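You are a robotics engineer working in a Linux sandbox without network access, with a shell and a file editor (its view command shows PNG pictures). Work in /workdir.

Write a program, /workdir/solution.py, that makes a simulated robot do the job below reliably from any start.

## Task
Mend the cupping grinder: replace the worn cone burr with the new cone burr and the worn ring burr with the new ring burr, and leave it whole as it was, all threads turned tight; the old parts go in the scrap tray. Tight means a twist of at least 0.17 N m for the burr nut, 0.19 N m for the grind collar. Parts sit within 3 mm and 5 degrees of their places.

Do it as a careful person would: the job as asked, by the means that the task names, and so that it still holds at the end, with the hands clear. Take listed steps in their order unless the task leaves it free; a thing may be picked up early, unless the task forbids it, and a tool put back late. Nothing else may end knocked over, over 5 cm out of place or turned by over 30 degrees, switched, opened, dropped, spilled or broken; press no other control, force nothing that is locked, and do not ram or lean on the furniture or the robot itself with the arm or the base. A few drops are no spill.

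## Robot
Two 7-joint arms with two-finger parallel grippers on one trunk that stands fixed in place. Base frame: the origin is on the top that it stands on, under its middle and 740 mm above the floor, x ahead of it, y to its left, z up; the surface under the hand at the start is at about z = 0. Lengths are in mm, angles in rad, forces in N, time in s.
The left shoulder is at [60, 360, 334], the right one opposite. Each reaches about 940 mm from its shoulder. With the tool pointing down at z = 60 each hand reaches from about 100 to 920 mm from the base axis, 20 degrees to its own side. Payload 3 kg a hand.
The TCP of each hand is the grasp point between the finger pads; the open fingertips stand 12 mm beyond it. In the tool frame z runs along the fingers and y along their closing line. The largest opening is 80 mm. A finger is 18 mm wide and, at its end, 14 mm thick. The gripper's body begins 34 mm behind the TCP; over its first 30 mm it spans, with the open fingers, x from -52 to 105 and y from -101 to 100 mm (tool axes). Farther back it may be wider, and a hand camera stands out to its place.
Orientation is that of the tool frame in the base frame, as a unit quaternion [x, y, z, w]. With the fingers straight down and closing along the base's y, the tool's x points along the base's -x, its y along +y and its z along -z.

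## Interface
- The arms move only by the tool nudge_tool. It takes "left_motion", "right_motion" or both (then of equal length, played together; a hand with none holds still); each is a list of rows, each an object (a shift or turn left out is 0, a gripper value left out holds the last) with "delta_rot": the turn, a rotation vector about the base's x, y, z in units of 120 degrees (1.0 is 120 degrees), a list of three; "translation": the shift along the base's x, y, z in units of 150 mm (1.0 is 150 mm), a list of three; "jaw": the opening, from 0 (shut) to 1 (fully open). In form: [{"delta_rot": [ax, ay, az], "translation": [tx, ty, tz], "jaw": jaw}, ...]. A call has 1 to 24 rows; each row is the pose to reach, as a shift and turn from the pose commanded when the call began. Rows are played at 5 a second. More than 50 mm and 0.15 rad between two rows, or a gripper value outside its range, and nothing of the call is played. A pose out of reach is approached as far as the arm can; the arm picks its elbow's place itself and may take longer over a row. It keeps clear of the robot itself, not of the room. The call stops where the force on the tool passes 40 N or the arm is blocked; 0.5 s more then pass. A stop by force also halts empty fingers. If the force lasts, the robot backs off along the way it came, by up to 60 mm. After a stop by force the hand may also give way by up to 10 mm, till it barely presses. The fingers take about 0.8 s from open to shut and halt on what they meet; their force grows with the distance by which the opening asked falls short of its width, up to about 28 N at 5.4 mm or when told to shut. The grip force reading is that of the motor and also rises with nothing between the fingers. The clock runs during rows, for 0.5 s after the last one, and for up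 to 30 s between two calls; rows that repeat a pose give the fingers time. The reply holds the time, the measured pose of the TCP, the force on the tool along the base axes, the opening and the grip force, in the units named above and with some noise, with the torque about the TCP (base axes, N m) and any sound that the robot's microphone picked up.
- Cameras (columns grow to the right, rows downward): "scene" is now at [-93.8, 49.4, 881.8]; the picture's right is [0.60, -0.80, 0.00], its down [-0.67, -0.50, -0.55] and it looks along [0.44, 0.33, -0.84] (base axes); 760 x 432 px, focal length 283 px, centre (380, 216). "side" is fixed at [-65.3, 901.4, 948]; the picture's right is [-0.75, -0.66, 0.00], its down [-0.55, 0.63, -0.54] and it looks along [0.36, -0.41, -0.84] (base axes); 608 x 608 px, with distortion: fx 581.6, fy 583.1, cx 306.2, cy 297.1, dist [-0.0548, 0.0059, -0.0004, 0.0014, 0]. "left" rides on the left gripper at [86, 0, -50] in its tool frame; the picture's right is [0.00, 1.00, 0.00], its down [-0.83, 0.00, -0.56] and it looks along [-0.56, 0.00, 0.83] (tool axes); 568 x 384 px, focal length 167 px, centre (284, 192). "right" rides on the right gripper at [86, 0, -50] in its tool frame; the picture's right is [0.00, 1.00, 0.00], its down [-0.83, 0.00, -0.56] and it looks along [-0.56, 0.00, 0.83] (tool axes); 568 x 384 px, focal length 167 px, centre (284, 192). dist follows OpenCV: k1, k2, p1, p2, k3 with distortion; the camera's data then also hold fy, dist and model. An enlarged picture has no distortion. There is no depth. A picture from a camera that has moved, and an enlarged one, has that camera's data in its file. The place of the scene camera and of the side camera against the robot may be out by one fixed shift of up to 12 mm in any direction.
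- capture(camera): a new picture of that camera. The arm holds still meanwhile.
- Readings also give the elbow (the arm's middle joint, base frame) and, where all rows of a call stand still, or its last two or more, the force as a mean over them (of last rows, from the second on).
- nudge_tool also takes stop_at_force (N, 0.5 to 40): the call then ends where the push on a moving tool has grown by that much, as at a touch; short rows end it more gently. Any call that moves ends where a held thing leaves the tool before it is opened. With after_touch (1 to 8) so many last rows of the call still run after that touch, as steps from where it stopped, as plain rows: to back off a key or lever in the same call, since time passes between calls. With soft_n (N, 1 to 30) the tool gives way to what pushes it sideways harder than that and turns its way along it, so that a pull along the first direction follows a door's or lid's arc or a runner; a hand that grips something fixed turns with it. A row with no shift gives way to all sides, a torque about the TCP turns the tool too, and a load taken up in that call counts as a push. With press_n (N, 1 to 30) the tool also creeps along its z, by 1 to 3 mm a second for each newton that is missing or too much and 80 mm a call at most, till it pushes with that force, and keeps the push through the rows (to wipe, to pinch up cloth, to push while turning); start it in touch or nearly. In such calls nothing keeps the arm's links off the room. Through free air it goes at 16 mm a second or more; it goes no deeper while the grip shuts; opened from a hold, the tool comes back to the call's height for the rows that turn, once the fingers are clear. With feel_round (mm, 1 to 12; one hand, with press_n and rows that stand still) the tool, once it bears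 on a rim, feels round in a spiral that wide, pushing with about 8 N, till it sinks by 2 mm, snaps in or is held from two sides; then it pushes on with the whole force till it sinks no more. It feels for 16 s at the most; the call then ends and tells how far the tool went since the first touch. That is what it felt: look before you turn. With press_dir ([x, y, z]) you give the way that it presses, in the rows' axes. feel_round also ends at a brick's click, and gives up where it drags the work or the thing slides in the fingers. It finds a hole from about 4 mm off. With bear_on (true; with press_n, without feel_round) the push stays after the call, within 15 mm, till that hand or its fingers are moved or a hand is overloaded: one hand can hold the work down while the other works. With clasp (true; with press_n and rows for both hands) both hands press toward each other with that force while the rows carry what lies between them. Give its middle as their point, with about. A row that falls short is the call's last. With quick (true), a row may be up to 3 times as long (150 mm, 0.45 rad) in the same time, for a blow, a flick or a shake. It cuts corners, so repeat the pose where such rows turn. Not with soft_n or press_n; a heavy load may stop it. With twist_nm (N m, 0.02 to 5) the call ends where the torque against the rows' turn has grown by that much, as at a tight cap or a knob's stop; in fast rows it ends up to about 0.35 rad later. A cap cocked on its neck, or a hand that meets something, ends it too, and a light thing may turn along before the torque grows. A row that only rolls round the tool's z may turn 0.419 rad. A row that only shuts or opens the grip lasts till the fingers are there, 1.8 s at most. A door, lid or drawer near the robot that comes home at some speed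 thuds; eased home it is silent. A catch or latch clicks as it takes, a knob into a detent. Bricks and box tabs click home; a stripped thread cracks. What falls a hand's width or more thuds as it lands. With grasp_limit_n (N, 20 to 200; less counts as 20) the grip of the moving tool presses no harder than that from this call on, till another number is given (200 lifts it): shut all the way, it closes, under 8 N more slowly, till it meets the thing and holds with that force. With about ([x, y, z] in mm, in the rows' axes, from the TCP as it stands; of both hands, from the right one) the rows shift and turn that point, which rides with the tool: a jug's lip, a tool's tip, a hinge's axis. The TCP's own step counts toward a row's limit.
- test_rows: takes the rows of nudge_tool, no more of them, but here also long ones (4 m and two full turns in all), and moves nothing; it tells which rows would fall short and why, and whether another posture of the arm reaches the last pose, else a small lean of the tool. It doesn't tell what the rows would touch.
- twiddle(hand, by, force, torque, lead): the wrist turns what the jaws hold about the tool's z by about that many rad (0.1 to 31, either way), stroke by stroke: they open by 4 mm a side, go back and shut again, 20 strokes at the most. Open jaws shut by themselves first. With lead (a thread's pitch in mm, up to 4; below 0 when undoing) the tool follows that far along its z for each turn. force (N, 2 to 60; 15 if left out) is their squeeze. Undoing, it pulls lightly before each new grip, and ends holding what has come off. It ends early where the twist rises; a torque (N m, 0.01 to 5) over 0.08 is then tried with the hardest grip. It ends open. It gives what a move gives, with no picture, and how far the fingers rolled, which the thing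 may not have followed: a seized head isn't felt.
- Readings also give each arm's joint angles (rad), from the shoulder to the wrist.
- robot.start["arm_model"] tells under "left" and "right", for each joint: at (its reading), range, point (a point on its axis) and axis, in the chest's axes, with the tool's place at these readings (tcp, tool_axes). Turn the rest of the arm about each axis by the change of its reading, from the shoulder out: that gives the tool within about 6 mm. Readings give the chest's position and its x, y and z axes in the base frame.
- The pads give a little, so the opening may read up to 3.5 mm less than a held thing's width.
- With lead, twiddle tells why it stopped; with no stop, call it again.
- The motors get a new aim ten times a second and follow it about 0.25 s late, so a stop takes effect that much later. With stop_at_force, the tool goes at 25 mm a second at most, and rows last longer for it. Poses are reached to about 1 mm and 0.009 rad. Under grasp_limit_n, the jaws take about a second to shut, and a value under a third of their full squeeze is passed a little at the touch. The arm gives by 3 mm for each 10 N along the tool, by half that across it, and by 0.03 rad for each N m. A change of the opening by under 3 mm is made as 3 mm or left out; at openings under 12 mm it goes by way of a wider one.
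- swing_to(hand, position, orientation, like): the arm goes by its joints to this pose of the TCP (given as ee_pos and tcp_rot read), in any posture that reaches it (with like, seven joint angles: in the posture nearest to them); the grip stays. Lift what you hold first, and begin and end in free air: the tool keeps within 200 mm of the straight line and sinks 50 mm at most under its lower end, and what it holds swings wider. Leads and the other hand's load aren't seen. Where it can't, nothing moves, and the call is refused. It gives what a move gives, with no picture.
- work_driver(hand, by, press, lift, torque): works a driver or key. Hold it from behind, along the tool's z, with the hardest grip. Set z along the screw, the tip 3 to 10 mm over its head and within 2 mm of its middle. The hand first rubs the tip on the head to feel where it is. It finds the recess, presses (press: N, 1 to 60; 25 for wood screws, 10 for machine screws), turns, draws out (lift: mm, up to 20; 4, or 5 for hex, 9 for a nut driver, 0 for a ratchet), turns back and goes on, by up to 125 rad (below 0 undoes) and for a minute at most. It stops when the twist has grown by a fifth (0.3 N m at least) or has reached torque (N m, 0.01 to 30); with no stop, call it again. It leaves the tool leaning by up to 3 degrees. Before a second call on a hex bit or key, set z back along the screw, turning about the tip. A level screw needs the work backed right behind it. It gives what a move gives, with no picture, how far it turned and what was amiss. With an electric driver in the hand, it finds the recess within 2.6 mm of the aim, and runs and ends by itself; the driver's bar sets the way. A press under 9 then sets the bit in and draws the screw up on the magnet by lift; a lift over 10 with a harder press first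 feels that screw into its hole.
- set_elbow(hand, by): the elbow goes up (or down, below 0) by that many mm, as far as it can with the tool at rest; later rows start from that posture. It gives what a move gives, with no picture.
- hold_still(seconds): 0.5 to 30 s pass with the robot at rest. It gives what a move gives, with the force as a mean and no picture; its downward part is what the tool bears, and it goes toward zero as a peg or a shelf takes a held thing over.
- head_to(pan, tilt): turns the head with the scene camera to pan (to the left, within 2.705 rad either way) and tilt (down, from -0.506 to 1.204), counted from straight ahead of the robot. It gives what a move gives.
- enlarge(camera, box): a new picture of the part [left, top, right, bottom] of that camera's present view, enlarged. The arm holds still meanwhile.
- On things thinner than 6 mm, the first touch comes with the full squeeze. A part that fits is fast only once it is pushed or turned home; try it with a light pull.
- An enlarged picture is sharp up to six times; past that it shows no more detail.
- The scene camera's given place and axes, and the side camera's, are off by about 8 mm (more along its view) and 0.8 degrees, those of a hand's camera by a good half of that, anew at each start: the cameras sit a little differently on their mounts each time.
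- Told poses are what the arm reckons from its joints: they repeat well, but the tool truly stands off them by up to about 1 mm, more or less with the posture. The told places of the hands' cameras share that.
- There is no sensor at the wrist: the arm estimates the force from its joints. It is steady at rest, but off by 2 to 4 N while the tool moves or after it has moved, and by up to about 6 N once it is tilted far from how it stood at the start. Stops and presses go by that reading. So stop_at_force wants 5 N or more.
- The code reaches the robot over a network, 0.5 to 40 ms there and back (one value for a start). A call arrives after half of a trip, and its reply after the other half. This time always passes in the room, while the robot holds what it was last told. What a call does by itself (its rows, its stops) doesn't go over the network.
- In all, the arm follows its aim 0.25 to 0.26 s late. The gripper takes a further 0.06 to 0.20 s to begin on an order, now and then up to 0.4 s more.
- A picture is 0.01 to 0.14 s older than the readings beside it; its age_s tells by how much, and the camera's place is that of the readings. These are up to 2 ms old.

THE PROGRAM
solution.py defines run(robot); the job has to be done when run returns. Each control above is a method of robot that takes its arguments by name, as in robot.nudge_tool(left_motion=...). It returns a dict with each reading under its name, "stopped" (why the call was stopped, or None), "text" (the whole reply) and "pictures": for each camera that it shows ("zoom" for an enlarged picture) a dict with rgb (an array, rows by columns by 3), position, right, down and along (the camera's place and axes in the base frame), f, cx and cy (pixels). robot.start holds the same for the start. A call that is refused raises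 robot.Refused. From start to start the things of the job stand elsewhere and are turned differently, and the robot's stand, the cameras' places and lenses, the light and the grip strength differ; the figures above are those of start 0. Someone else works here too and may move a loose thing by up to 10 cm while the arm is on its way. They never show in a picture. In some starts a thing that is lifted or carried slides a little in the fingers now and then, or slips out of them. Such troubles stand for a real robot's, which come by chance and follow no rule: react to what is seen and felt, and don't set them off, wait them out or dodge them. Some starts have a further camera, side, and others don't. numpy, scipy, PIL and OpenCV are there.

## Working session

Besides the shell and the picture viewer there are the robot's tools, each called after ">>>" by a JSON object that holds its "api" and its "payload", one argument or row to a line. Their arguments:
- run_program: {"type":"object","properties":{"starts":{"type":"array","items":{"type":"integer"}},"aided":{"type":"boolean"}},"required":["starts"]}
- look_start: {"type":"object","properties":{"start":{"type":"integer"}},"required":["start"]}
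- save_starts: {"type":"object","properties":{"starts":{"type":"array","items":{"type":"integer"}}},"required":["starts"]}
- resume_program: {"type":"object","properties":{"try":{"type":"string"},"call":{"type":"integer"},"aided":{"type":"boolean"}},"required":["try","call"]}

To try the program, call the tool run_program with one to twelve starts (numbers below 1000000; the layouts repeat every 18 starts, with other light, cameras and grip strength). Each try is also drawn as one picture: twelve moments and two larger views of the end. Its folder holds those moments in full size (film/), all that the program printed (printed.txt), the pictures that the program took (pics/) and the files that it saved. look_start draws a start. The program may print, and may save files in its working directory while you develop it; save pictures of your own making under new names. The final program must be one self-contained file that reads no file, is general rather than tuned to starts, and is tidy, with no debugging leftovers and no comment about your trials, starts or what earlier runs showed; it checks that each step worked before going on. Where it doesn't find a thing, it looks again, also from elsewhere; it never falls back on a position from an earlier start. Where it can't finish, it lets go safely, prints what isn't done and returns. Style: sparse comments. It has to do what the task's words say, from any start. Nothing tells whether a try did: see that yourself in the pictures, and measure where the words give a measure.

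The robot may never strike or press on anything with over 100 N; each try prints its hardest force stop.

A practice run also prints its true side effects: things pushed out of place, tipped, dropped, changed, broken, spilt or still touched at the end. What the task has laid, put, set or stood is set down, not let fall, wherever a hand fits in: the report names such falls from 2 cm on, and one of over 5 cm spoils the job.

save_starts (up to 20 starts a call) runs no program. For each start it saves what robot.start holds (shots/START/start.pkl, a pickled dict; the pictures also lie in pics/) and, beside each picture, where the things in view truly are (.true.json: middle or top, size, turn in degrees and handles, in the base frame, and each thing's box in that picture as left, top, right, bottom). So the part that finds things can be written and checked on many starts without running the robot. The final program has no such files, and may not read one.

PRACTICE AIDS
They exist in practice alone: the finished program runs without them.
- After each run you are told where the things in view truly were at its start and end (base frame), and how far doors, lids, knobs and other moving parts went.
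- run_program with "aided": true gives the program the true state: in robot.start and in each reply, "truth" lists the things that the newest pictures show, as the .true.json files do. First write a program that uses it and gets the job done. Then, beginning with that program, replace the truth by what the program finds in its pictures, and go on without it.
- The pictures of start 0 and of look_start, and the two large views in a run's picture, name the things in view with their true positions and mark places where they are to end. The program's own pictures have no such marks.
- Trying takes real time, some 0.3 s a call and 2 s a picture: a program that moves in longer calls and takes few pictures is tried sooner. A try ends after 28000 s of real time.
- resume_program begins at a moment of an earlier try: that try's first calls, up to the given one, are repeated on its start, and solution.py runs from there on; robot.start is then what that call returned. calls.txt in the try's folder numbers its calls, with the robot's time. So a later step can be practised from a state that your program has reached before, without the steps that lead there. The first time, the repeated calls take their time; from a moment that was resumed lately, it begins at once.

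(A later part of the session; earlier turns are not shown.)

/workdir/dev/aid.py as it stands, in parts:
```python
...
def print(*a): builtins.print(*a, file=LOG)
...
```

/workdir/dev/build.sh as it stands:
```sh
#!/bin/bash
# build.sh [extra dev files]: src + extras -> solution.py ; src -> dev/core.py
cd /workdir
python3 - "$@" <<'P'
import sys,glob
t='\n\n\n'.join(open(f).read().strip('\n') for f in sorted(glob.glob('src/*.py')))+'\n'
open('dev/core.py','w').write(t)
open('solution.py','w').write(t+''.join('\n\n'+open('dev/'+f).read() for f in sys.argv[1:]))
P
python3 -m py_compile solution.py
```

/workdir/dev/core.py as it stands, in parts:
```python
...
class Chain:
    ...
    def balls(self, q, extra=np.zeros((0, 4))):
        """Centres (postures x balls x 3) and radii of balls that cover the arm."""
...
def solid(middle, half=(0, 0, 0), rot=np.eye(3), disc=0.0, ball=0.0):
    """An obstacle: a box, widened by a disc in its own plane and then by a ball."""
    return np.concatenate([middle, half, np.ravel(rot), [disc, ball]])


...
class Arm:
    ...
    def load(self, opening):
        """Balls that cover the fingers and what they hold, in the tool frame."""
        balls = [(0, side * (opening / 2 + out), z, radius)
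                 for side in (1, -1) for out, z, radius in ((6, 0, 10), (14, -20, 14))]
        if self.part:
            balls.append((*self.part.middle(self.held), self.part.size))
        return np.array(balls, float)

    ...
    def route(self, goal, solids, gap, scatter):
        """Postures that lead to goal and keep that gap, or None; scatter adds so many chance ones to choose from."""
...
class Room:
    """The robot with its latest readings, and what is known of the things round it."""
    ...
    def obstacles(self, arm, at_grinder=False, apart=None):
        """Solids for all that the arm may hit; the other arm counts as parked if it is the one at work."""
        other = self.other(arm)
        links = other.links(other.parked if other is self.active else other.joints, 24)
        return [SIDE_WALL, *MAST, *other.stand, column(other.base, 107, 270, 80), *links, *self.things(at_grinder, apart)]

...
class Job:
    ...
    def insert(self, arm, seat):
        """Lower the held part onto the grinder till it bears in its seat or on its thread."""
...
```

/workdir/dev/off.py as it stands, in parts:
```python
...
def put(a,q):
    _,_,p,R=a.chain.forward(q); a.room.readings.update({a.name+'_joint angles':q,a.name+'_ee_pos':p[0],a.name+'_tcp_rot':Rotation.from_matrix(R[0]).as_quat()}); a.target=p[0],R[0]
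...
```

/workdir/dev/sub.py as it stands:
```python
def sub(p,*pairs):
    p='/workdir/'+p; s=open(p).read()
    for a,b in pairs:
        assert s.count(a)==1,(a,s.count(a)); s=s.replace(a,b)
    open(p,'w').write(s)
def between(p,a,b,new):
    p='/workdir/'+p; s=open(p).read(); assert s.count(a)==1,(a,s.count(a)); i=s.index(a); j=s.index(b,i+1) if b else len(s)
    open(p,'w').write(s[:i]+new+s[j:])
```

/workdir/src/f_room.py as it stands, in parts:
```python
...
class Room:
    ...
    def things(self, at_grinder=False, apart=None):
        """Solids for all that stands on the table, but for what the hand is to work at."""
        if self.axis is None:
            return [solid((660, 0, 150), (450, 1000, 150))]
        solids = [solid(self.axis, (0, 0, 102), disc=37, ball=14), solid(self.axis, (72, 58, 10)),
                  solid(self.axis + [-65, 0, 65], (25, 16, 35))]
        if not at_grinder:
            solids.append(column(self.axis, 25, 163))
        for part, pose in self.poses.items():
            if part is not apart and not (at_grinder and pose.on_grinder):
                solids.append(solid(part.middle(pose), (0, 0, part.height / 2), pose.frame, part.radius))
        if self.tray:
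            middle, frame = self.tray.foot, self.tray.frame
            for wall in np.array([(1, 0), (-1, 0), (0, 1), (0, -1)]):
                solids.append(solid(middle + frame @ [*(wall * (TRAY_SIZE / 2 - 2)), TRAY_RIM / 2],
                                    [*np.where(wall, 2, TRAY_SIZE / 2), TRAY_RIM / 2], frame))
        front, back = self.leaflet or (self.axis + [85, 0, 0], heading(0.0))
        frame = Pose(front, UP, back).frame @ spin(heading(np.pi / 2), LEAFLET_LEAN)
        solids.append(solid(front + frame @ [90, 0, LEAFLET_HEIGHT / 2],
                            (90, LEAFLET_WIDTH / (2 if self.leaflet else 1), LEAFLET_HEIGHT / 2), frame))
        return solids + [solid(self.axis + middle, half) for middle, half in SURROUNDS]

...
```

>>> {"api": "run_program", "payload": {
  "starts": [126,128,131,135,137,139,141,142,143,144,149,160],
  "aided": true
}}

```text
start 126: the program ran to its end; ended at 786 s after 521 calls; force stops 0; side effects: none; picture: runs/032_start126/film.png
truly, at the start (base frame, mm): new cone burr middle [181.0, 697.0, 11.0], turned -49.0 degrees; new ring burr middle [368.0, 564.0, 11.0], turned 19.0 degrees; bean hopper middle [356.0, 400.0, 196.0], turned -90.0 degrees; hopper lid middle [356.0, 400.0, 245.0], turned -90.0 degrees; grind collar middle [356.0, 400.0, 144.0], turned -90.0 degrees; scrap tray top [320.0, 207.0, 4.0], turned -73.0 degrees; grinder leaflet middle [616.0, 431.0, 133.0], turned -98.0 degrees
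truly, at the end (base frame, mm): new cone burr middle [356.0, 400.0, 140.0], turned -79.0 degrees; new ring burr middle [355.0, 401.0, 140.0], turned -89.0 degrees; bean hopper middle [355.0, 400.0, 196.0], turned -180.0 degrees; hopper lid middle [356.0, 400.0, 245.0], turned 30.0 degrees; grind collar middle [356.0, 400.0, 144.0], turned 169.0 degrees; worn cone burr middle [329.0, 178.0, 15.0], turned -165.0 degrees; worn ring burr middle [307.0, 224.0, 15.0], turned 90.0 degrees; scrap tray top [320.0, 207.0, 4.0], turned -73.0 degrees
FINISHED 516 calls, real 1290

start 128: the program ran to its end; ended at 810 s after 544 calls; force stops 0; side effects: none; picture: runs/032_start128/film.png
truly, at the start (base frame, mm): new cone burr middle [221.0, 166.0, 11.0], turned 61.0 degrees; new ring burr middle [195.0, 332.0, 11.0], turned 26.0 degrees; bean hopper middle [306.0, 50.0, 196.0], turned -90.0 degrees; hopper lid middle [306.0, 50.0, 245.0], turned -90.0 degrees; grind collar middle [306.0, 50.0, 144.0], turned -90.0 degrees; scrap tray top [295.0, -187.0, 4.0], turned -93.0 degrees; grinder leaflet middle [496.0, -48.0, 133.0], turned -94.0 degrees
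truly, at the end (base frame, mm): new cone burr middle [306.0, 50.0, 140.0], turned -90.0 degrees; new ring burr middle [307.0, 50.0, 140.0], turned -90.0 degrees; bean hopper middle [307.0, 50.0, 196.0], turned -90.0 degrees; hopper lid middle [306.0, 51.0, 245.0], turned -90.0 degrees; grind collar middle [306.0, 50.0, 144.0], turned 154.0 degrees; worn cone burr middle [299.0, -157.0, 15.0], turned -150.0 degrees; worn ring burr middle [286.0, -207.0, 15.0], turned 105.0 degrees; scrap tray top [295.0, -187.0, 4.0], turned -93.0 degrees
FINISHED 535 calls, real 1318

start 131: the program ran to its end; ended at 803 s after 522 calls; force stops 0; side effects: none; picture: runs/032_start131/film.png
truly, at the start (base frame, mm): new cone burr middle [280.0, 305.0, 11.0], turned -77.0 degrees; new ring burr middle [167.0, 455.0, 11.0], turned -27.0 degrees; bean hopper middle [356.0, 100.0, 196.0], turned -90.0 degrees; hopper lid middle [356.0, 100.0, 245.0], turned -90.0 degrees; grind collar middle [356.0, 100.0, 144.0], turned -90.0 degrees; scrap tray top [392.0, -239.0, 4.0], turned -64.0 degrees; grinder leaflet middle [598.0, 169.0, 133.0], turned -87.0 degrees
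truly, at the end (base frame, mm): new cone burr middle [356.0, 100.0, 140.0], turned -150.0 degrees; new ring burr middle [356.0, 101.0, 140.0], turned -90.0 degrees; bean hopper middle [356.0, 100.0, 196.0], turned -179.0 degrees; hopper lid middle [357.0, 100.0, 245.0], turned -105.0 degrees; grind collar middle [356.0, 100.0, 144.0], turned 56.0 degrees; worn cone burr middle [405.0, -266.0, 15.0], turned -180.0 degrees; worn ring burr middle [385.0, -217.0, 15.0], turned -165.0 degrees; scrap tray top [392.0, -239.0, 4.0], turned -64.0 degrees
FINISHED 521 calls, real 1218

start 135: the program ran to its end; ended at 712 s after 483 calls; force stops 1, the hardest at 40 N; side effects: none; picture: runs/032_start135/film.png
truly, at the start (base frame, mm): new cone burr middle [235.0, 125.0, 11.0], turned -164.0 degrees; new ring burr middle [402.0, 294.0, 11.0], turned -27.0 degrees; bean hopper middle [356.0, 0.0, 196.0], turned -90.0 degrees; hopper lid middle [356.0, 0.0, 245.0], turned -90.0 degrees; grind collar middle [356.0, 0.0, 144.0], turned -90.0 degrees; scrap tray top [284.0, -196.0, 4.0], turned -91.0 degrees
truly, at the end (base frame, mm): new cone burr middle [356.0, 0.0, 140.0], turned 0.0 degrees; new ring burr middle [356.0, 0.0, 140.0], turned -89.0 degrees; bean hopper middle [356.0, 0.0, 196.0], turned -90.0 degrees; hopper lid middle [357.0, 1.0, 245.0], turned -90.0 degrees; grind collar middle [356.0, 0.0, 144.0], turned 152.0 degrees; worn cone burr middle [283.0, -227.0, 15.0], turned -150.0 degrees; worn ring burr middle [275.0, -172.0, 15.0], turned -120.0 degrees; scrap tray top [284.0, -196.0, 4.0], turned -91.0 degrees
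FINISHED 481 calls, real 1129 #335 stopped in row 9 (left hand): the force on the tool passed its limit at 40 N (the readings

start 137: the program ran to its end; ended at 801 s after 539 calls; force stops 0; side effects: none; picture: runs/032_start137/film.png
truly, at the start (base frame, mm): new cone burr middle [313.0, 521.0, 11.0], turned 172.0 degrees; new ring burr middle [97.0, 481.0, 11.0], turned -171.0 degrees; bean hopper middle [356.0, 200.0, 196.0], turned -90.0 degrees; hopper lid middle [356.0, 200.0, 245.0], turned -90.0 degrees; grind collar middle [356.0, 200.0, 144.0], turned -90.0 degrees; scrap tray top [414.0, -77.0, 4.0], turned -92.0 degrees; grinder leaflet middle [600.0, 121.0, 133.0], turned -92.0 degrees
truly, at the end (base frame, mm): new cone burr middle [356.0, 200.0, 140.0], turned -40.0 degrees; new ring burr middle [356.0, 200.0, 140.0], turned 92.0 degrees; bean hopper middle [356.0, 200.0, 196.0], turned -104.0 degrees; hopper lid middle [356.0, 201.0, 245.0], turned -128.0 degrees; grind collar middle [356.0, 200.0, 144.0], turned -52.0 degrees; worn cone burr middle [412.0, -108.0, 15.0], turned -150.0 degrees; worn ring burr middle [424.0, -57.0, 15.0], turned -60.0 degrees; scrap tray top [414.0, -77.0, 4.0], turned -92.0 degrees
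FINISHED 538 calls, real 1290

start 139: the program ran to its end; ended at 8 s after 5 calls; force stops 2, the hardest at 40 N; side effects: none; picture: runs/032_start139/film.png
truly, at the start (base frame, mm): new cone burr middle [304.0, 398.0, 11.0], turned 86.0 degrees; new ring burr middle [72.0, 114.0, 11.0], turned -14.0 degrees; bean hopper middle [256.0, 50.0, 196.0], turned -90.0 degrees; hopper lid middle [256.0, 50.0, 245.0], turned -90.0 degrees; grind collar middle [256.0, 50.0, 144.0], turned -90.0 degrees; scrap tray top [136.0, -220.0, 4.0], turned -63.0 degrees; grinder leaflet middle [444.0, 40.0, 133.0], turned -87.0 degrees
truly, at the end (base frame, mm): new cone burr middle [304.0, 398.0, 11.0], turned 86.0 degrees; new ring burr middle [72.0, 114.0, 11.0], turned -14.0 degrees; bean hopper middle [256.0, 50.0, 196.0], turned -90.0 degrees; hopper lid middle [256.0, 50.0, 245.0], turned -90.0 degrees; grind collar middle [256.0, 50.0, 144.0], turned -90.0 degrees; scrap tray top [136.0, -220.0, 4.0], turned -63.0 degrees
FAILED Trouble('the right arm met something') 5 calls, real 8 #3 stopped (right hand): the force on the tool passed its limit at 40 N (the readings are fro; #3 the right arm met something; #5 stopped (right hand): the force on the tool passed its limit at 40 N (the readings are fro; #5 the right arm met something

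start 141: the program ran to its end; ended at 811 s after 543 calls; force stops 0; side effects: none; picture: runs/032_start141/film.png
truly, at the start (base frame, mm): new cone burr middle [238.0, 259.0, 11.0], turned 115.0 degrees; new ring burr middle [215.0, 436.0, 11.0], turned 36.0 degrees; bean hopper middle [356.0, 100.0, 196.0], turned -90.0 degrees; hopper lid middle [356.0, 100.0, 245.0], turned -90.0 degrees; grind collar middle [356.0, 100.0, 144.0], turned -90.0 degrees; scrap tray top [288.0, -199.0, 4.0], turned -98.0 degrees; grinder leaflet middle [587.0, -20.0, 133.0], turned -94.0 degrees
truly, at the end (base frame, mm): new cone burr middle [356.0, 100.0, 140.0], turned -20.0 degrees; new ring burr middle [356.0, 100.0, 140.0], turned 91.0 degrees; bean hopper middle [356.0, 101.0, 196.0], turned -105.0 degrees; hopper lid middle [356.0, 101.0, 245.0], turned -60.0 degrees; grind collar middle [356.0, 100.0, 144.0], turned 44.0 degrees; worn cone burr middle [291.0, -168.0, 15.0], turned 135.0 degrees; worn ring burr middle [288.0, -221.0, 15.0], turned 30.0 degrees; scrap tray top [288.0, -199.0, 4.0], turned -98.0 degrees
FINISHED 537 calls, real 1300 #454 stopped in row 2 (right hand): it sank and bears again, or is held from two sides; the com

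start 142: the program ran to its end; ended at 1136 s after 737 calls; force stops 0; side effects: none; picture: runs/032_start142/film.png
truly, at the start (base frame, mm): new cone burr middle [49.0, 661.0, 11.0], turned -1.0 degrees; new ring burr middle [374.0, 550.0, 11.0], turned -20.0 degrees; bean hopper middle [306.0, 350.0, 196.0], turned -90.0 degrees; hopper lid middle [306.0, 350.0, 245.0], turned -90.0 degrees; grind collar middle [306.0, 350.0, 144.0], turned -90.0 degrees; scrap tray top [249.0, 144.0, 4.0], turned -101.0 degrees; grinder leaflet middle [512.0, 256.0, 133.0], turned -99.0 degrees
truly, at the end (base frame, mm): new cone burr middle [305.0, 350.0, 140.0], turned -122.0 degrees; new ring burr middle [306.0, 350.0, 140.0], turned 90.0 degrees; bean hopper middle [306.0, 350.0, 196.0], turned -90.0 degrees; hopper lid middle [305.0, 350.0, 245.0], turned 168.0 degrees; grind collar middle [306.0, 350.0, 144.0], turned -40.0 degrees; worn cone burr middle [243.0, 115.0, 15.0], turned 51.0 degrees; worn ring burr middle [252.0, 165.0, 15.0], turned -90.0 degrees; scrap tray top [249.0, 144.0, 4.0], turned -101.0 degrees
FINISHED 732 calls, real 1758 #262 something slipped from the right hand; #262 recover burr nut; #360 the burr nut slides over its thread, so it is upside down; #360 recover burr nut; #604 something slipped from the right hand; #604 recover new ring burr

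start 143: the program ran to its end; ended at 730 s after 509 calls; force stops 0; side effects: none; picture: runs/032_start143/film.png
truly, at the start (base frame, mm): new cone burr middle [96.0, 157.0, 11.0], turned 14.0 degrees; new ring burr middle [251.0, 315.0, 11.0], turned -56.0 degrees; bean hopper middle [306.0, 150.0, 196.0], turned -90.0 degrees; hopper lid middle [306.0, 150.0, 245.0], turned -90.0 degrees; grind collar middle [306.0, 150.0, 144.0], turned -90.0 degrees; scrap tray top [247.0, -153.0, 4.0], turned -111.0 degrees; grinder leaflet middle [534.0, 79.0, 133.0], turned -106.0 degrees
truly, at the end (base frame, mm): new cone burr middle [306.0, 150.0, 140.0], turned -76.0 degrees; new ring burr middle [305.0, 150.0, 140.0], turned -90.0 degrees; bean hopper middle [307.0, 150.0, 196.0], turned -74.0 degrees; hopper lid middle [306.0, 150.0, 245.0], turned -120.0 degrees; grind collar middle [306.0, 150.0, 144.0], turned 47.0 degrees; worn cone burr middle [258.0, -126.0, 15.0], turned -105.0 degrees; worn ring burr middle [237.0, -175.0, 15.0], turned 90.0 degrees; scrap tray top [247.0, -153.0, 4.0], turned -111.0 degrees
FINISHED 504 calls, real 1185

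start 144: the program ran to its end; ended at 839 s after 585 calls; force stops 0; side effects: none; picture: runs/032_start144/film.png
truly, at the start (base frame, mm): new cone burr middle [181.0, 697.0, 11.0], turned -49.0 degrees; new ring burr middle [368.0, 563.0, 11.0], turned 19.0 degrees; bean hopper middle [356.0, 400.0, 196.0], turned -90.0 degrees; hopper lid middle [356.0, 400.0, 245.0], turned -90.0 degrees; grind collar middle [356.0, 400.0, 144.0], turned -90.0 degrees; scrap tray top [320.0, 207.0, 4.0], turned -73.0 degrees; grinder leaflet middle [616.0, 430.0, 133.0], turned -98.0 degrees; thumb nut middle [426.0, -110.0, 7.0], turned -90.0 degrees
truly, at the end (base frame, mm): new cone burr middle [356.0, 400.0, 140.0], turned -49.0 degrees; new ring burr middle [356.0, 401.0, 140.0], turned -90.0 degrees; bean hopper middle [356.0, 400.0, 196.0], turned -168.0 degrees; hopper lid middle [356.0, 400.0, 245.0], turned -105.0 degrees; grind collar middle [356.0, 400.0, 144.0], turned -91.0 degrees; worn cone burr middle [329.0, 176.0, 15.0], turned 150.0 degrees; worn ring burr middle [307.0, 224.0, 15.0], turned 60.0 degrees; scrap tray top [320.0, 207.0, 4.0], turned -73.0 degrees
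FINISHED 580 calls, real 1292

start 149: the program ran to its end; ended at 799 s after 524 calls; force stops 0; side effects: none; picture: runs/032_start149/film.png
truly, at the start (base frame, mm): new cone burr middle [280.0, 305.0, 11.0], turned -77.0 degrees; new ring burr middle [167.0, 455.0, 11.0], turned -27.0 degrees; bean hopper middle [356.0, 100.0, 196.0], turned -90.0 degrees; hopper lid middle [356.0, 100.0, 245.0], turned -90.0 degrees; grind collar middle [356.0, 100.0, 144.0], turned -90.0 degrees; scrap tray top [392.0, -239.0, 4.0], turned -64.0 degrees; grinder leaflet middle [598.0, 169.0, 133.0], turned -87.0 degrees
truly, at the end (base frame, mm): new cone burr middle [356.0, 100.0, 140.0], turned -153.0 degrees; new ring burr middle [357.0, 100.0, 140.0], turned 90.0 degrees; bean hopper middle [356.0, 99.0, 196.0], turned 166.0 degrees; hopper lid middle [356.0, 99.0, 245.0], turned -90.0 degrees; grind collar middle [356.0, 100.0, 144.0], turned 161.0 degrees; worn cone burr middle [407.0, -265.0, 15.0], turned 165.0 degrees; worn ring burr middle [386.0, -217.0, 15.0], turned -165.0 degrees; scrap tray top [392.0, -239.0, 4.0], turned -64.0 degrees
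FINISHED 522 calls, real 1251

start 160: the program ran to its end; ended at 881 s after 566 calls; force stops 0; side effects: none; picture: runs/032_start160/film.png
truly, at the start (base frame, mm): new cone burr middle [49.0, 661.0, 11.0], turned -1.0 degrees; new ring burr middle [374.0, 550.0, 11.0], turned -20.0 degrees; bean hopper middle [306.0, 350.0, 196.0], turned -90.0 degrees; hopper lid middle [306.0, 350.0, 245.0], turned -90.0 degrees; grind collar middle [306.0, 350.0, 144.0], turned -90.0 degrees; scrap tray top [249.0, 144.0, 4.0], turned -101.0 degrees; grinder leaflet middle [512.0, 256.0, 133.0], turned -99.0 degrees
truly, at the end (base frame, mm): new cone burr middle [305.0, 350.0, 140.0], turned 119.0 degrees; new ring burr middle [306.0, 350.0, 140.0], turned 89.0 degrees; bean hopper middle [307.0, 350.0, 196.0], turned -75.0 degrees; hopper lid middle [306.0, 350.0, 245.0], turned 166.0 degrees; grind collar middle [306.0, 350.0, 144.0], turned -32.0 degrees; worn cone burr middle [244.0, 117.0, 15.0], turned 30.0 degrees; worn ring burr middle [253.0, 163.0, 15.0], turned -90.0 degrees; scrap tray top [249.0, 144.0, 4.0], turned -101.0 degrees
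FINISHED 560 calls, real 1320
```

```bash
cd /workdir; cat runs/032_start139/log.txt | cut -c1-600; cat runs/032_start139/calls.txt; ls runs/032_start139/film runs/032_start139/pics; echo; grep -n -B14 -A10 "#335 " runs/032_start135/log.txt | cut -c1-330
```

```text
  #1 t=3 l swing e=[-0.7 -0.0 0.2] dq=0.03 q=[-0.93 -0.36 -0.08 2.00 -0.03 1.49 -0.41] p=[288.3 741.8 506.9] yaw=0.59 tilt=0.01 F=[0.5 1.0 -0.6] Tz=-0.06 o=79.9 g=0 m=1.04  
  #2 t=5 l swing e=[-0.5 -0.5 0.2] dq=0.08 q=[-1.92 -0.25 -0.07 1.95 -0.02 1.44 -0.79] p=[-140.9 797.1 486.3] yaw=1.20 tilt=0.00 F=[1.5 2.2 0.3] Tz=-0.05 o=79.9 g=0 m=0.94  
  #3 t=6 r swing e=[58.0 359.3 -29.9] dq=0.71 q=[0.39 0.07 -0.01 1.61 -0.00 1.47 0.47] p=[600.4 -144.2 479.6] yaw=-0.09 tilt=0.00 F=[-2.9 -0.8 0.1] Tz=-0.21 o=79.9 g=0 m=1.43 STOP stopped (right hand): the force on the tool passed its limit at 40 N (the readings are from after the stop); the command 
  TROUBLE the right arm met something
TRACE work:1745 > work:1610 > survey:1299 > park:905 > follow:883 > swing:864 > swing:861
Stopped because the right arm met something. Not done: remove the hopper lid, remove the bean hopper, remove the grind collar, scrap the worn ring burr, remove the burr nut, scrap the worn cone burr, install the new cone burr, install the burr nut, install the new ring burr, install the grind collar, install the bean hopper, install the hopper lid
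  #4 t=7 l swing e=[-0.4 -0.3 -0.0] dq=0.08 q=[-1.92 -0.25 -0.07 1.95 -0.02 1.44 -0.79] p=[-140.8 797.3 486.1] yaw=1.20 tilt=0.00 F=[0.8 1.7 0.1] Tz=-0.02 o=79.9 g=0 m=0.94  
  #5 t=8 r swing e=[89.6 386.3 -30.0] dq=0.76 q=[0.36 0.03 -0.02 1.64 -0.01 1.46 0.43] p=[600.9 -170.1 481.8] yaw=-0.09 tilt=0.02 F=[-0.8 -1.8 -1.0] Tz=-0.06 o=79.9 g=0 m=1.39 STOP stopped (right hand): the force on the tool passed its limit at 40 N (the readings are from after the stop); the command 
  TROUBLE the right arm met something
1 2.6 s swing_to
2 5.0 s swing_to
3 6.3 s swing_to
4 7.1 s swing_to
5 8.2 s swing_to
runs/032_start139/film:
00_0s.png
01_0s.png
02_0s.png
03_5s.png
04_5s.png
05_5s.png
06_5s.png
07_5s.png
08_5s.png
09_8s.png
10_8s.png
11_8s.png

runs/032_start139/pics:
000_left.json
000_left.png
000_right.json
000_right.png
000_scene.json
000_scene.png
000_side.json
000_side.png

371-  #321 t=492 l n1 d=[0.0 0.0 0.0] rz=-0.13 p=[356.8 -0.2 164.6] yaw=-0.17 tilt=0.00 F=[-1.2 2.6 0.0] Tz=-0.12 o=21.8 g=26 m=0.53  
372-  #322 t=495 l n9 d=[0.0 0.0 -0.5] rz=-2.50 p=[356.0 -0.2 164.1] yaw=-2.67 tilt=0.00 F=[-3.8 2.5 -0.6] Tz=0.18 o=22.1 g=26 m=0.53  
373-  #323 t=496 l n2 d=[0.0 0.0 0.0] rz=0.00 jaw=36 p=[356.0 -0.2 164.0] yaw=-2.67 tilt=0.00 F=[1.4 -0.8 -0.6] Tz=-0.04 o=35.9 g=0 m=0.53  
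374-  #324 t=499 l n9 d=[0.0 0.0 0.0] rz=3.53 p=[357.7 -1.9 165.1] yaw=0.87 tilt=0.01 F=[0.9 -0.6 1.6] Tz=0.13 o=35.9 g=0 m=0.29  
375-  #325 t=499 l n1 d=[0.0 0.0 -0.1] rz=0.01 p=[357.6 -1.6 164.1] yaw=0.87 tilt=0.01 F=[0.8 0.5 1.6] Tz=0.13 o=35.9 g=0 m=0.30  
376-  #326 t=500 l n2 d=[0.0 0.0 0.0] rz=0.00 jaw=0 p=[356.0 -0.4 164.2] yaw=0.87 tilt=0.00 F=[-6.3 3.8 3.6] Tz=0.14 o=22.4 g=26 m=0.30  
377-  #327 t=501 l n1 d=[0.0 0.0 0.0] rz=-0.13 p=[355.9 -0.6 164.0] yaw=0.74 tilt=0.01 F=[-6.9 4.9 3.3] Tz=-0.06 o=22.4 g=26 m=0.42  
378-  #328 t=502 l n1 d=[0.0 0.0 0.0] rz=-0.13 p=[356.3 -0.1 164.0] yaw=0.61 tilt=0.00 F=[-2.3 2.0 0.2] Tz=-0.05 o=22.1 g=26 m=0.53  
379-  #329 t=502 l n1 d=[0.0 0.0 0.0] rz=-0.13 p=[356.5 -0.1 164.0] yaw=0.49 tilt=0.01 F=[-5.6 5.5 2.2] Tz=0.17 o=22.1 g=26 m=0.53  
380-  #330 t=503 l n1 d=[0.0 0.0 0.0] rz=-0.13 p=[356.6 0.1 164.1] yaw=0.36 tilt=0.00 F=[-3.7 3.3 0.8] Tz=0.21 o=22.4 g=26 m=0.53  
381-  #331 t=504 l n1 d=[0.0 0.0 0.0] rz=-0.13 p=[357.1 0.1 164.1] yaw=0.23 tilt=0.01 F=[-3.1 6.2 1.7] Tz=0.20 o=22.4 g=26 m=0.53  
382-  #332 t=505 l n1 d=[0.0 0.0 0.0] rz=-0.13 p=[357.6 0.0 163.9] yaw=0.09 tilt=0.00 F=[-2.0 2.6 2.1] Tz=0.03 o=22.1 g=26 m=0.53  
383-  #333 t=505 l n1 d=[0.0 0.0 0.0] rz=-0.13 p=[357.4 -0.1 164.0] yaw=-0.03 tilt=0.00 F=[-1.2 1.9 1.3] Tz=0.49 o=22.1 g=26 m=0.53  
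384-  #334 t=506 l n1 d=[0.0 0.0 0.0] rz=-0.13 p=[357.7 -0.3 164.0] yaw=-0.17 tilt=0.00 F=[-3.1 3.9 1.8] Tz=0.03 o=22.4 g=25 m=0.53  
385:  #335 t=509 l n9 d=[0.0 0.0 -0.5] rz=-2.50 p=[355.7 -0.3 163.9] yaw=-2.53 tilt=0.00 F=[1.7 -1.3 0.3] Tz=0.21 o=22.1 g=26 m=0.53 STOP stopped in row 9 (left hand): the force on the tool passed its limit at 40 N (the readings are from after the stop); the 
386-  #336 t=510 l n2 d=[0.0 0.0 0.0] rz=0.00 jaw=36 p=[355.8 -0.3 163.9] yaw=-2.53 tilt=0.00 F=[1.0 -0.3 0.2] Tz=0.22 o=36.1 g=0 m=0.53  
387-  #337 t=512 l n9 d=[0.0 0.0 0.0] rz=3.38 p=[355.8 -0.4 164.1] yaw=0.86 tilt=0.00 F=[0.6 -1.3 0.7] Tz=0.04 o=36.1 g=0 m=0.31  
388-  #338 t=513 l n1 d=[1.0 -0.6 0.6] rz=0.01 p=[357.0 -1.3 163.9] yaw=0.87 tilt=0.00 F=[0.1 -2.0 0.7] Tz=0.10 o=36.1 g=0 m=0.30  
389-  #339 t=514 l n2 d=[0.0 0.0 0.0] rz=0.00 jaw=0 p=[356.1 -0.2 163.3] yaw=0.87 tilt=0.00 F=[-4.0 2.1 2.9] Tz=0.02 o=22.4 g=26 m=0.30  
390-  #340 t=515 l n1 d=[0.0 0.0 0.0] rz=-0.13 p=[355.9 -0.3 163.4] yaw=0.74 tilt=0.01 F=[-2.8 2.4 0.7] Tz=0.19 o=22.6 g=26 m=0.43  
391-  #341 t=516 l n1 d=[0.0 0.0 0.0] rz=-0.13 p=[356.0 -0.2 163.4] yaw=0.61 tilt=0.01 F=[-3.5 2.8 0.7] Tz=0.04 o=22.1 g=27 m=0.53  
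392-  #342 t=516 l n1 d=[0.0 0.0 0.0] rz=-0.13 p=[356.5 0.2 163.4] yaw=0.48 tilt=0.00 F=[-0.6 -0.1 2.3] Tz=0.34 o=21.8 g=26 m=0.53  
393-  #343 t=517 l n1 d=[0.0 0.0 0.0] rz=-0.13 p=[356.0 -0.1 163.5] yaw=0.36 tilt=0.00 F=[-1.8 2.2 1.2] Tz=0.12 o=22.4 g=26 m=0.53  
394-  #344 t=518 l n1 d=[0.0 0.0 0.0] rz=-0.13 p=[356.4 0.1 163.5] yaw=0.22 tilt=0.00 F=[-0.5 2.7 0.3] Tz=0.19 o=22.6 g=26 m=0.53  
395-  #345 t=518 l n1 d=[0.0 0.0 0.0] rz=-0.13 p=[356.2 -0.0 163.6] yaw=0.09 tilt=0.01 F=[-3.4 3.8 0.2] Tz=0.01 o=22.1 g=26 m=0.53  
```

View /workdir/runs/032_start139/film.png

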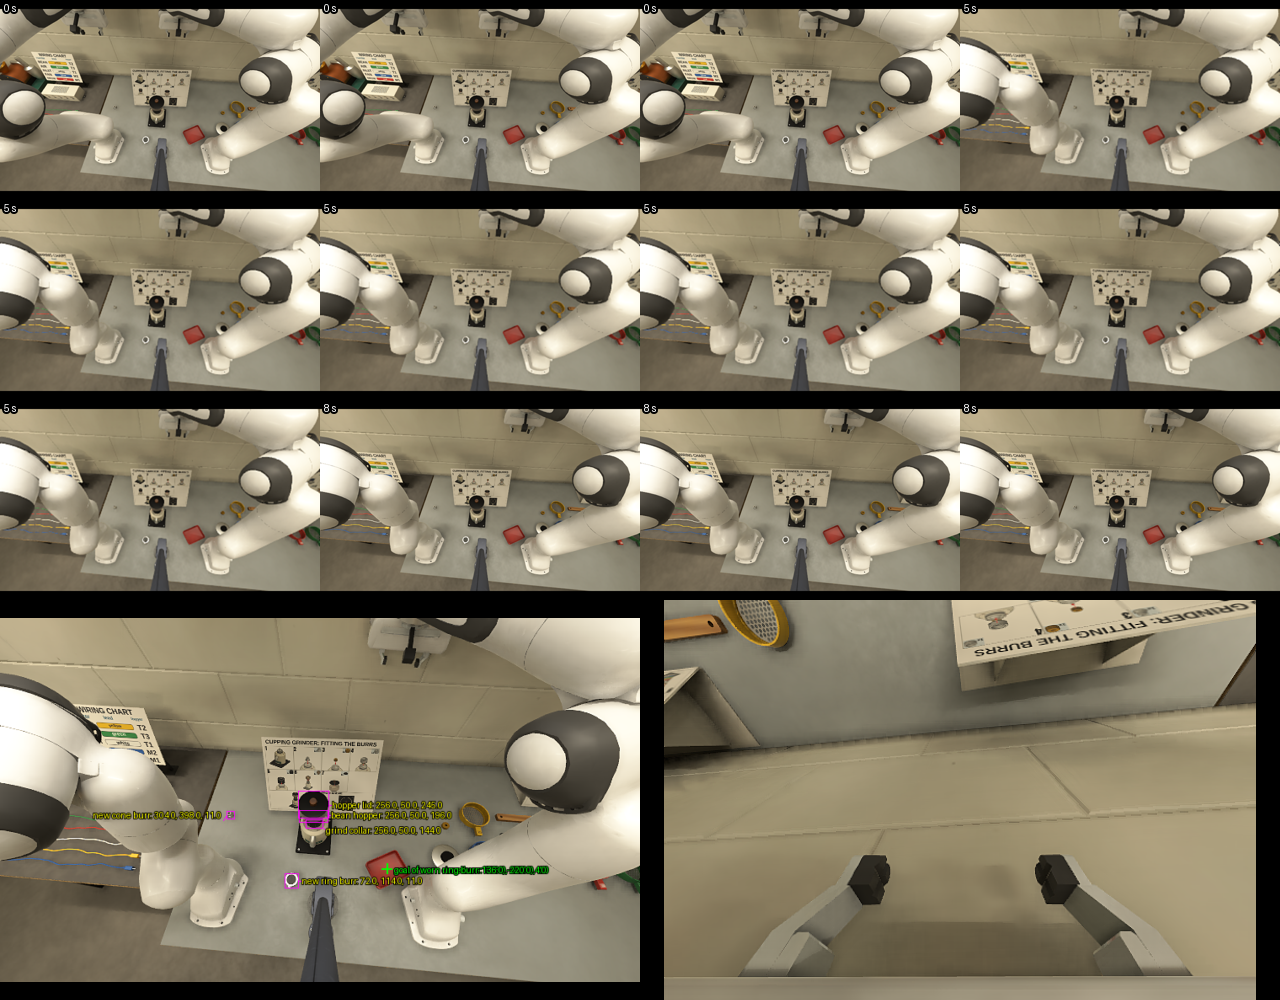

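```bash
cd /workdir; python3 - <<'E'
import sys; sys.path.insert(0,'dev')
from sub import sub
sub('src/f_room.py',
("""            return [solid((660, 0, 150), (450, 1000, 150))]
""","""            # Till the grinder is found, the hands stay high and go no farther ahead than they are.
            ahead = max(arm.position[0] for arm in self.arms) + 70
            return [solid((660, 0, 150), (450, 1000, 150)), solid((ahead + 200, 0, 1000), (200, 2000, 1000))]
"""))
E
dev/build.sh aid.py; cat dev/fake.py | head -80; cat dev/off.py
```

```text
"""Kinematic stand-in for the robot: checks logic and planner only."""
import sys,json,glob,pickle,time,traceback
import core
from core import *
np.set_printoptions(precision=1,suppress=True,linewidth=170)
class Fake:
    class Refused(Exception): pass
    def __init__(s,n):
        s.start=pickle.load(open(f'/workdir/shots/{n}/start.pkl','rb')); s.r=dict(s.start); s.t=0; s.calls=0; s.swings=0
        L=[((356,400),(181,697),(368,564),(320,207)),((306,50),(297,242),(221,179),(237,-217)),((306,50),(221,166),(195,332),(295,-187)),((306,50),(124,158),(264,195),(292,-187)),((356,100),(454,126),(311,246),(342,-199)),((356,100),(280,305),(167,455),(392,-239)),((356,0),(250,151),(405,105),(219,-202)),((356,100),(353,357),(371,287),(219,-216)),((306,50),(303,245),(204,256),(191,-250)),((356,0),(235,125),(402,294),(284,-196)),((356,0),(365,124),(230,135),(330,-184)),((356,200),(313,520),(97,481),(414,-77)),((356,0),(414,215),(186,196),(284,-248)),((256,50),(304,398),(72,114),(137,-220)),((356,50),(319,269),(256,200),(356,-227)),((356,100),(238,259),(215,436),(288,-199)),((306,350),(49,661),(374,550),(249,144)),((306,150),(96,157),(251,315),(247,-153))][n%18]
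        G,c,r,t=[at_height(x,0) for x in L]; s.G=G
        T={}
        for f in glob.glob(f'/workdir/shots/{n}/pics/*.true.json'):
            for x in json.load(open(f))['things']: T[x['name']]=x
        lf=T.get('grinder leaflet') or {0:dict(centre=G+[258,35,0],yaw=-98),2:dict(centre=G+[185,-97,0],yaw=-94),4:dict(centre=G+[261,37,0],yaw=-97),12:dict(centre=G+[207,-80,0],yaw=-96)}[n%18]; b=heading(np.radians(lf['yaw']+90))
        s.leaf=(at_height(lf['centre'],0)-96.5*b,b); s.tray=Pose(t,UP,heading(np.radians(T['scrap tray']['yaw'])))
        s.P={p:Pose(G+p.seat*UP,lug=heading(np.pi/2)) for p in TAKE_OFF}; s.P[NEW_CONE]=Pose(c); s.P[NEW_RING]=Pose(r,lug=heading(n*0.7))
        s.ch={h:Chain(s.start['arm_model'][h],np.array(s.start['chest position'])) for h in('left','right')}
        s.q={h:np.array(s.start[h+'_joint angles']) for h in s.ch}; s.held={h:None for h in s.ch}; s.fast={NUT:1,COLLAR:1}
    def pose(s,h): _,_,p,R=s.ch[h].forward(s.q[h]); return p[0],R[0]
    def reply(s,stopped=None):
        s.calls+=1
        for h in s.ch:
            p,R=s.pose(h); s.r.update({h+'_ee_pos':p,h+'_tcp_rot':Rotation.from_matrix(R).as_quat(),h+'_joint angles':s.q[h]})
            if s.held[h]: s.P[s.held[h][0]]=s.held[h][1].moved(R,p)
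        s.r['stopped']=stopped; s.r['text']=''; s.r['time']=s.t; return dict(s.r)
    def drop(s,h):
        if s.held[h]:
            part=s.held[h][0]; P=s.P[part]
            u=part.under(P); r=min(part.rests,key=lambda r:abs(r-P.tilt)); way=unit(at_height(P.axis,0))
            s.P[part]=part.set_on(Pose(P.foot,UP*np.cos(r)+way*np.sin(r),unit(at_height(P.lug,0))),u)
        s.held[h]=None
    def swing_to(s,hand,position,orientation,like):
        s.t+=abs(s.q[hand]-like).max()/0.7+0.8; s.swings+=1; s.q[hand]=np.array(like); return s.reply()
    def capture(s,camera): return {'pictures':s.start['pictures']}
    def head_to(s,pan,tilt): return s.reply()
    def enlarge(s,camera,box):
        s.calls+=1; p=dict(s.start['pictures'][camera]); k=p['rgb'].shape[0]/(box[3]-box[1])
        if camera!='scene':
            c=[a for a in s.room.arms if a.name==camera][0].camera; p.update(position=c.eye,right=c.axes[:,0],down=c.axes[:,1],along=c.axes[:,2])
        p.update(f=p['f']*k,cx=(p['cx']-box[0])*k,cy=(p['cy']-box[1])*k,rgb=p['rgb']*0+100); return {'pictures':{'zoom':p}}
    def nudge_tool(s,left_motion=None,right_motion=None,stop_at_force=None,twist_nm=None,**kw):
        h='left' if left_motion else 'right'; rows=left_motion or right_motion; p0,R0=s.pose(h); s.t+=0.5; s.r[h+'_torque']=[0,0,0]
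        assert len(rows)<=24; last=np.zeros(3); lastr=np.zeros(3)
        for row in rows:
            s.t+=0.2; d=np.array(row['translation'])*150; rv=np.array(row['delta_rot'])*TURN/3; assert norm(d-last)<=50 and norm(rv-lastr)<0.419
            p=p0+d; R=Rotation.from_rotvec(rv).as_matrix()@R0; stop=None
            if 'jaw' in row:
                s.t+=0.3; s.r[h+'_opening']=row['jaw']*80; s.drop(h)
                if row['jaw']==0:
                    for part,P in sorted(s.P.items(),key=lambda x:x[0].width):
                        l=P.moved(R.T,-R.T@p)
                        c,w,wall=part.hold(P,R)
                        if part.name=='burr nut' and P.askew: c=part.middle(P)
                        if norm(c-wall*R[:,1]-p)<12 and abs((c-wall*R[:,1]-p)@R[:,1])<3 and not (part.lugs and NUT in s.P and False): s.held[h]=(part,l); s.r[h+'_opening']=w
            if s.held[h]:
                part,l=s.held[h]; P=l.moved(R,p); on=norm((P.foot-s.G)[:2])<5; entry=part.seat+(6.5 if part.pitch and P.tilt<1 else 0); floor=entry if on else 4 if norm(P.foot-s.tray.foot)<60 else 0
                if part.pitch and on and P.tilt<1 and s.P[part].foot[2]<entry+0.01 and (abs(rv[2])>1e-6 or s.P[part].foot[2]<entry-0.01):
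                    z=s.P[part].foot[2]+(rv-lastr)[2]*part.pitch/TURN
                    if z<part.seat-0.05: z=part.seat; stop=twist_nm and 'twist'; s.r[h+'_torque']=[0,0,0.5]
                    p[2]+=z-P.foot[2]
                elif part.under(P)[2]<floor: p[2]+=floor-part.under(P)[2]; stop=stop_at_force and 'force'
            q=s.q[h].copy(); w=s.ch[h].forward(q)[1][6,0]; q[6]+=(rv-lastr)@w
            for _ in range(4):
                pts,ax,t,Rt=s.ch[h].forward(q); J=np.vstack([np.cross(ax[:,0],t-pts[:,0]).T/200,ax[:,0].T])
                q=np.clip(q+np.linalg.pinv(J)@np.r_[(p-t[0])/200,turn_of(R@Rt[0].T)],s.ch[h].low,s.ch[h].high)
            s.q[h]=q; last,lastr=d,rv; s.reply(); s.calls-=1
            if stop: break
        return s.reply(stop)
def stubs(m,F):
    def fp(view,part,poses,half,need):
        P=F.P[part]; P=m.Pose(P.foot.copy(),P.axis.copy(),P.lug.copy())
        if view.shows(part.middle(P),5) and any(abs(part.middle(P)-part.middle(p))[:2].max()<half and abs(P.foot[2]-p.foot[2])<30 and abs(P.tilt-p.tilt)<0.3 for p in poses): return P
    m.find_part=fp; m.find_lugs=lambda v,p,g:p; m.support=lambda *a:1
    m.find_held=lambda v,part,p:p; m.find_leaflet=lambda v,a:F.leaf
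    m.find_tray=lambda v,near,half:m.Pose(F.tray.foot,UP,F.tray.lug) if v.shows(F.tray.foot+62*heading(np.arange(6))).all() else None
    m.is_rough=lambda v,c,r:(c[:,1]<F.G[1]-440) if r<10 else np.array([min(norm(x-at_height(P.foot,0)) for P in F.P.values())<50 for x in c])
    m.Job.tighten_nut=m.Job.tighten_collar=lambda self,arm,foot:(arm.roll(-3,1.25),True)[1]
    m.solve_mount=lambda s,h:(np.zeros(6),s[0][1],np.zeros((len(s),3)))
def go(n,verbose,tip=None):
from recs import *
def offline(run_,k):
    S=pickle.load(open(f'/workdir/runs/{run_}/states.pkl','rb')); s=S[k]
    class First: start=S[0]['start']
    job=Job(First); r=job.room
    for a,(a.mount,a.axis,a.target) in zip(r.arms,s['arms']):
        if a.mount is not None: a.lens.remount(a.mount)
        if a.name==s['active']: r.active=a
        put(a,a.parked)
    r.axis,r.leaflet,t,r.slots,c=s['room']; r.tray=Pose(*t); r.clutter=KDTree(c); r.poses={PARTS[n]:Pose(*x) for n,x in s['poses'].items()}
    job.steps=job.steps[-s['left']:]; return job
def put(a,q):
    _,_,p,R=a.chain.forward(q); a.room.readings.update({a.name+'_joint angles':q,a.name+'_ee_pos':p[0],a.name+'_tcp_rot':Rotation.from_matrix(R[0]).as_quat()}); a.target=p[0],R[0]
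def topmap(job,marks=()):
    r=job.room; im=np.full((700,1200,3),255,np.uint8); P=lambda p:(int(r.axis[1]+600-p[1]),int(650-p[0]))
    for p in r.clutter.data: cv2.circle(im,P(p),3,(190,190,190),-1)
    g=grid(r.axis,600,6).reshape(-1,3); g=g[distances(g+12*UP,r.furniture())<1]
    for p in g: cv2.circle(im,P(p),3,(60,60,60),-1)
    for p,c,t in marks: cv2.circle(im,P(p),4,c,-1); cv2.putText(im,t,P(p),0,.4,c)
    return cv2.resize(im,None,fx=.7,fy=.7,interpolation=cv2.INTER_AREA)
```

```bash
cd /workdir/dev; cat > t_park.py <<'E'
from core import *
import core,glob,pickle,sys
from off import put
np.set_printoptions(precision=2,suppress=True,linewidth=170)
GX=[356,306,306,306,356,356,356,356,306,356,356,356,356,256,356,356,306,306]
S=[(int(f.split('/')[-2]),pickle.load(open(f,'rb'))) for f in glob.glob('../shots/*/start.pkl')]
for f in glob.glob('../runs/03*/states.pkl'):
    s=pickle.load(open(f,'rb'))
    if s and s[0]['start'] and 'arm_model' in s[0]['start']: S.append((int(f.split('start')[1].split('/')[0]),s[0]['start']))
rng=np.random.default_rng(1); out=[]
for n,st in sorted(S,key=lambda x:x[0]%18):
    class F: start=st
    r=core.Room(F); line=f"{n:7d} L{n%18:2d} "
    for a in r.arms:
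        line+=f" {a.name[0]} {a.position.round()}"
        for gap,sc in ((20,0),(10,20),(4,60)):
            path=a.route(a.parked,r.obstacles(a),gap,sc)
            if path is not None: break
        if path is None: line+=' NONE'; continue
        qs=np.concatenate([np.linspace(x,y,30) for x,y in zip([a.joints,*path],path)])
        c,rad=a.chain.balls(qs); w=GX[n%18]+385-(c[...,0]+rad).max(); w0=GX[n%18]+385-(c[0,:,0]+rad).max()
        line+=f" gap{gap} legs={len(path)} wall={w:.0f} (start {w0:.0f}) low={(c[:,7:,2]-rad[7:]).min():.0f}"; put(a,a.parked)
    print(line)
E
OMP_NUM_THREADS=1 python3 t_park.py
```

```text
   5004 L 0  l [374. 579. 417.] gap20 legs=1 wall=311 (start 311) low=448 r [408.  45. 477.] gap20 legs=3 wall=278 (start 278) low=431
      0 L 0  l [344. 451. 516.] gap20 legs=1 wall=341 (start 341) low=517 r [485.   8. 475.] gap20 legs=2 wall=201 (start 201) low=503
     18 L 0  l [418. 498. 461.] gap20 legs=1 wall=268 (start 268) low=492 r [484.  30. 463.] gap20 legs=2 wall=202 (start 202) low=495
    144 L 0  l [432. 468. 432.] gap20 legs=1 wall=254 (start 254) low=463 r [485.  16. 414.] gap20 legs=2 wall=201 (start 201) low=444
    126 L 0  l [471. 500. 422.] gap20 legs=1 wall=215 (start 215) low=453 r [484.  34. 474.] gap20 legs=2 wall=202 (start 202) low=503
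     19 L 1  l [552. 253. 504.] gap20 legs=2 wall=82 (start 84) low=517 r [ 556. -190.  428.] gap20 legs=2 wall=79 (start 80) low=459
   5005 L 1  l [464. 300. 446.] gap20 legs=1 wall=161 (start 171) low=477 r [ 546. -128.  458.] gap20 legs=2 wall=90 (start 90) low=431
      1 L 1  l [501. 240. 518.] gap20 legs=1 wall=116 (start 135) low=517 r [ 539. -200.  457.] gap20 legs=2 wall=96 (start 97) low=488
   5006 L 2  l [502. 219. 482.] gap20 legs=2 wall=135 (start 135) low=513 r [ 483. -205.  432.] gap20 legs=2 wall=152 (start 153) low=431
      2 L 2  l [607. 323. 500.] gap20 legs=1 wall=29 (start 29) low=517 r [ 561. -237.  514.] gap20 legs=2 wall=76 (start 76) low=503
     20 L 2  l [572. 242. 475.] gap20 legs=1 wall=55 (start 64) low=506 r [ 592. -127.  454.] gap20 legs=2 wall=43 (start 44) low=485
    128 L 2  l [564. 289. 515.] gap20 legs=2 wall=72 (start 72) low=517 r [ 570. -142.  473.] gap20 legs=2 wall=65 (start 66) low=503
      3 L 3  l [614. 260. 480.] gap20 legs=2 wall=22 (start 22) low=511 r [ 568. -188.  422.] gap20 legs=2 wall=67 (start 68) low=453
     21 L 3  l [512. 225. 439.] gap20 legs=1 wall=104 (start 125) low=470 r [ 623. -203.  459.] gap20 legs=2 wall=12 (start 13) low=490
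     22 L 4  l [485. 245. 427.] gap20 legs=1 wall=181 (start 201) low=458 r [ 578. -189.  452.] gap20 legs=2 wall=108 (start 108) low=483
      4 L 4  l [508. 354. 464.] gap20 legs=1 wall=178 (start 179) low=496 r [476. -91. 496.] gap20 legs=2 wall=210 (start 210) low=503
     94 L 4  l [515. 262. 517.] gap20 legs=2 wall=171 (start 171) low=517 r [476. -90. 453.] gap20 legs=2 wall=209 (start 209) low=484
     23 L 5  l [499. 306. 459.] gap20 legs=2 wall=187 (start 187) low=489 r [408. -45. 508.] gap20 legs=3 wall=278 (start 278) low=431
      5 L 5  l [477. 279. 471.] gap20 legs=2 wall=209 (start 209) low=502 r [477. -92. 518.] gap20 legs=2 wall=210 (start 210) low=503
    149 L 5  l [500. 334. 505.] gap20 legs=1 wall=183 (start 185) low=517 r [ 607. -125.  420.] gap20 legs=2 wall=79 (start 79) low=451
    131 L 5  l [503. 331. 466.] gap20 legs=2 wall=183 (start 183) low=497 r [407. -58. 487.] gap20 legs=3 wall=279 (start 279) low=431
      6 L 6  l [519. 196. 485.] gap20 legs=2 wall=167 (start 167) low=516 r [ 449. -252.  508.] gap20 legs=2 wall=237 (start 238) low=431
     96 L 6  l [526. 252. 515.] gap20 legs=2 wall=160 (start 160) low=517 r [ 527. -261.  472.] gap20 legs=2 wall=160 (start 160) low=503
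      7 L 7  l [470. 322. 451.] gap20 legs=2 wall=215 (start 216) low=482 r [408. -47. 496.] gap20 legs=3 wall=278 (start 278) low=431
      8 L 8  l [524. 240. 444.] gap20 legs=1 wall=97 (start 112) low=475 r [ 644. -178.  436.] gap20 legs=2 wall=-9 (start -9) low=466
 999998 L 8  l [523. 316. 460.] gap20 legs=1 wall=110 (start 113) low=491 r [ 547. -199.  477.] gap20 legs=2 wall=88 (start 89) low=503
     98 L 8  l [617. 288. 465.] gap20 legs=1 wall=18 (start 19) low=496 r [ 594. -236.  442.] gap20 legs=2 wall=41 (start 42) low=473
      9 L 9  l [533. 179. 442.] gap20 legs=2 wall=153 (start 153) low=431 r [ 451. -270.  477.] gap20 legs=2 wall=235 (start 235) low=431
 999999 L 9  l [617. 190. 436.] gap20 legs=2 wall=70 (start 70) low=468 r [ 586. -245.  467.] gap20 legs=2 wall=99 (start 100) low=498
    135 L 9  l [572. 183. 467.] gap20 legs=1 wall=93 (start 114) low=498 r [ 621. -295.  518.] gap20 legs=2 wall=65 (start 65) low=503
     99 L 9  l [506. 139. 415.] gap20 legs=2 wall=152 (start 180) low=431 r [ 546. -271.  445.] gap20 legs=2 wall=139 (start 140) low=476
     10 L10  l [635. 224. 482.] gap20 legs=2 wall=51 (start 51) low=513 r [ 482. -180.  442.] gap20 legs=2 wall=202 (start 203) low=431Traceback (most recent call last):
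  File "/workdir/dev/t_park.py", line 13, in <module>
    r=core.Room(F); line=f"{n:7d} L{n%18:2d} "
  File "/workdir/dev/core.py", line 923, in __init__
    self.arms = [Arm(self, name) for name in ("left", "right")]
                 ~~~^^^^^^^^^^^^
  File "/workdir/dev/core.py", line 668, in __init__
    self.lens = View(room.readings["pictures"][name]).moved(self.rot.T, -self.rot.T @ self.position)
                     ~~~~~~~~~~~~~~~~~~~~~~~~~^^^^^^
KeyError: 'left'
```

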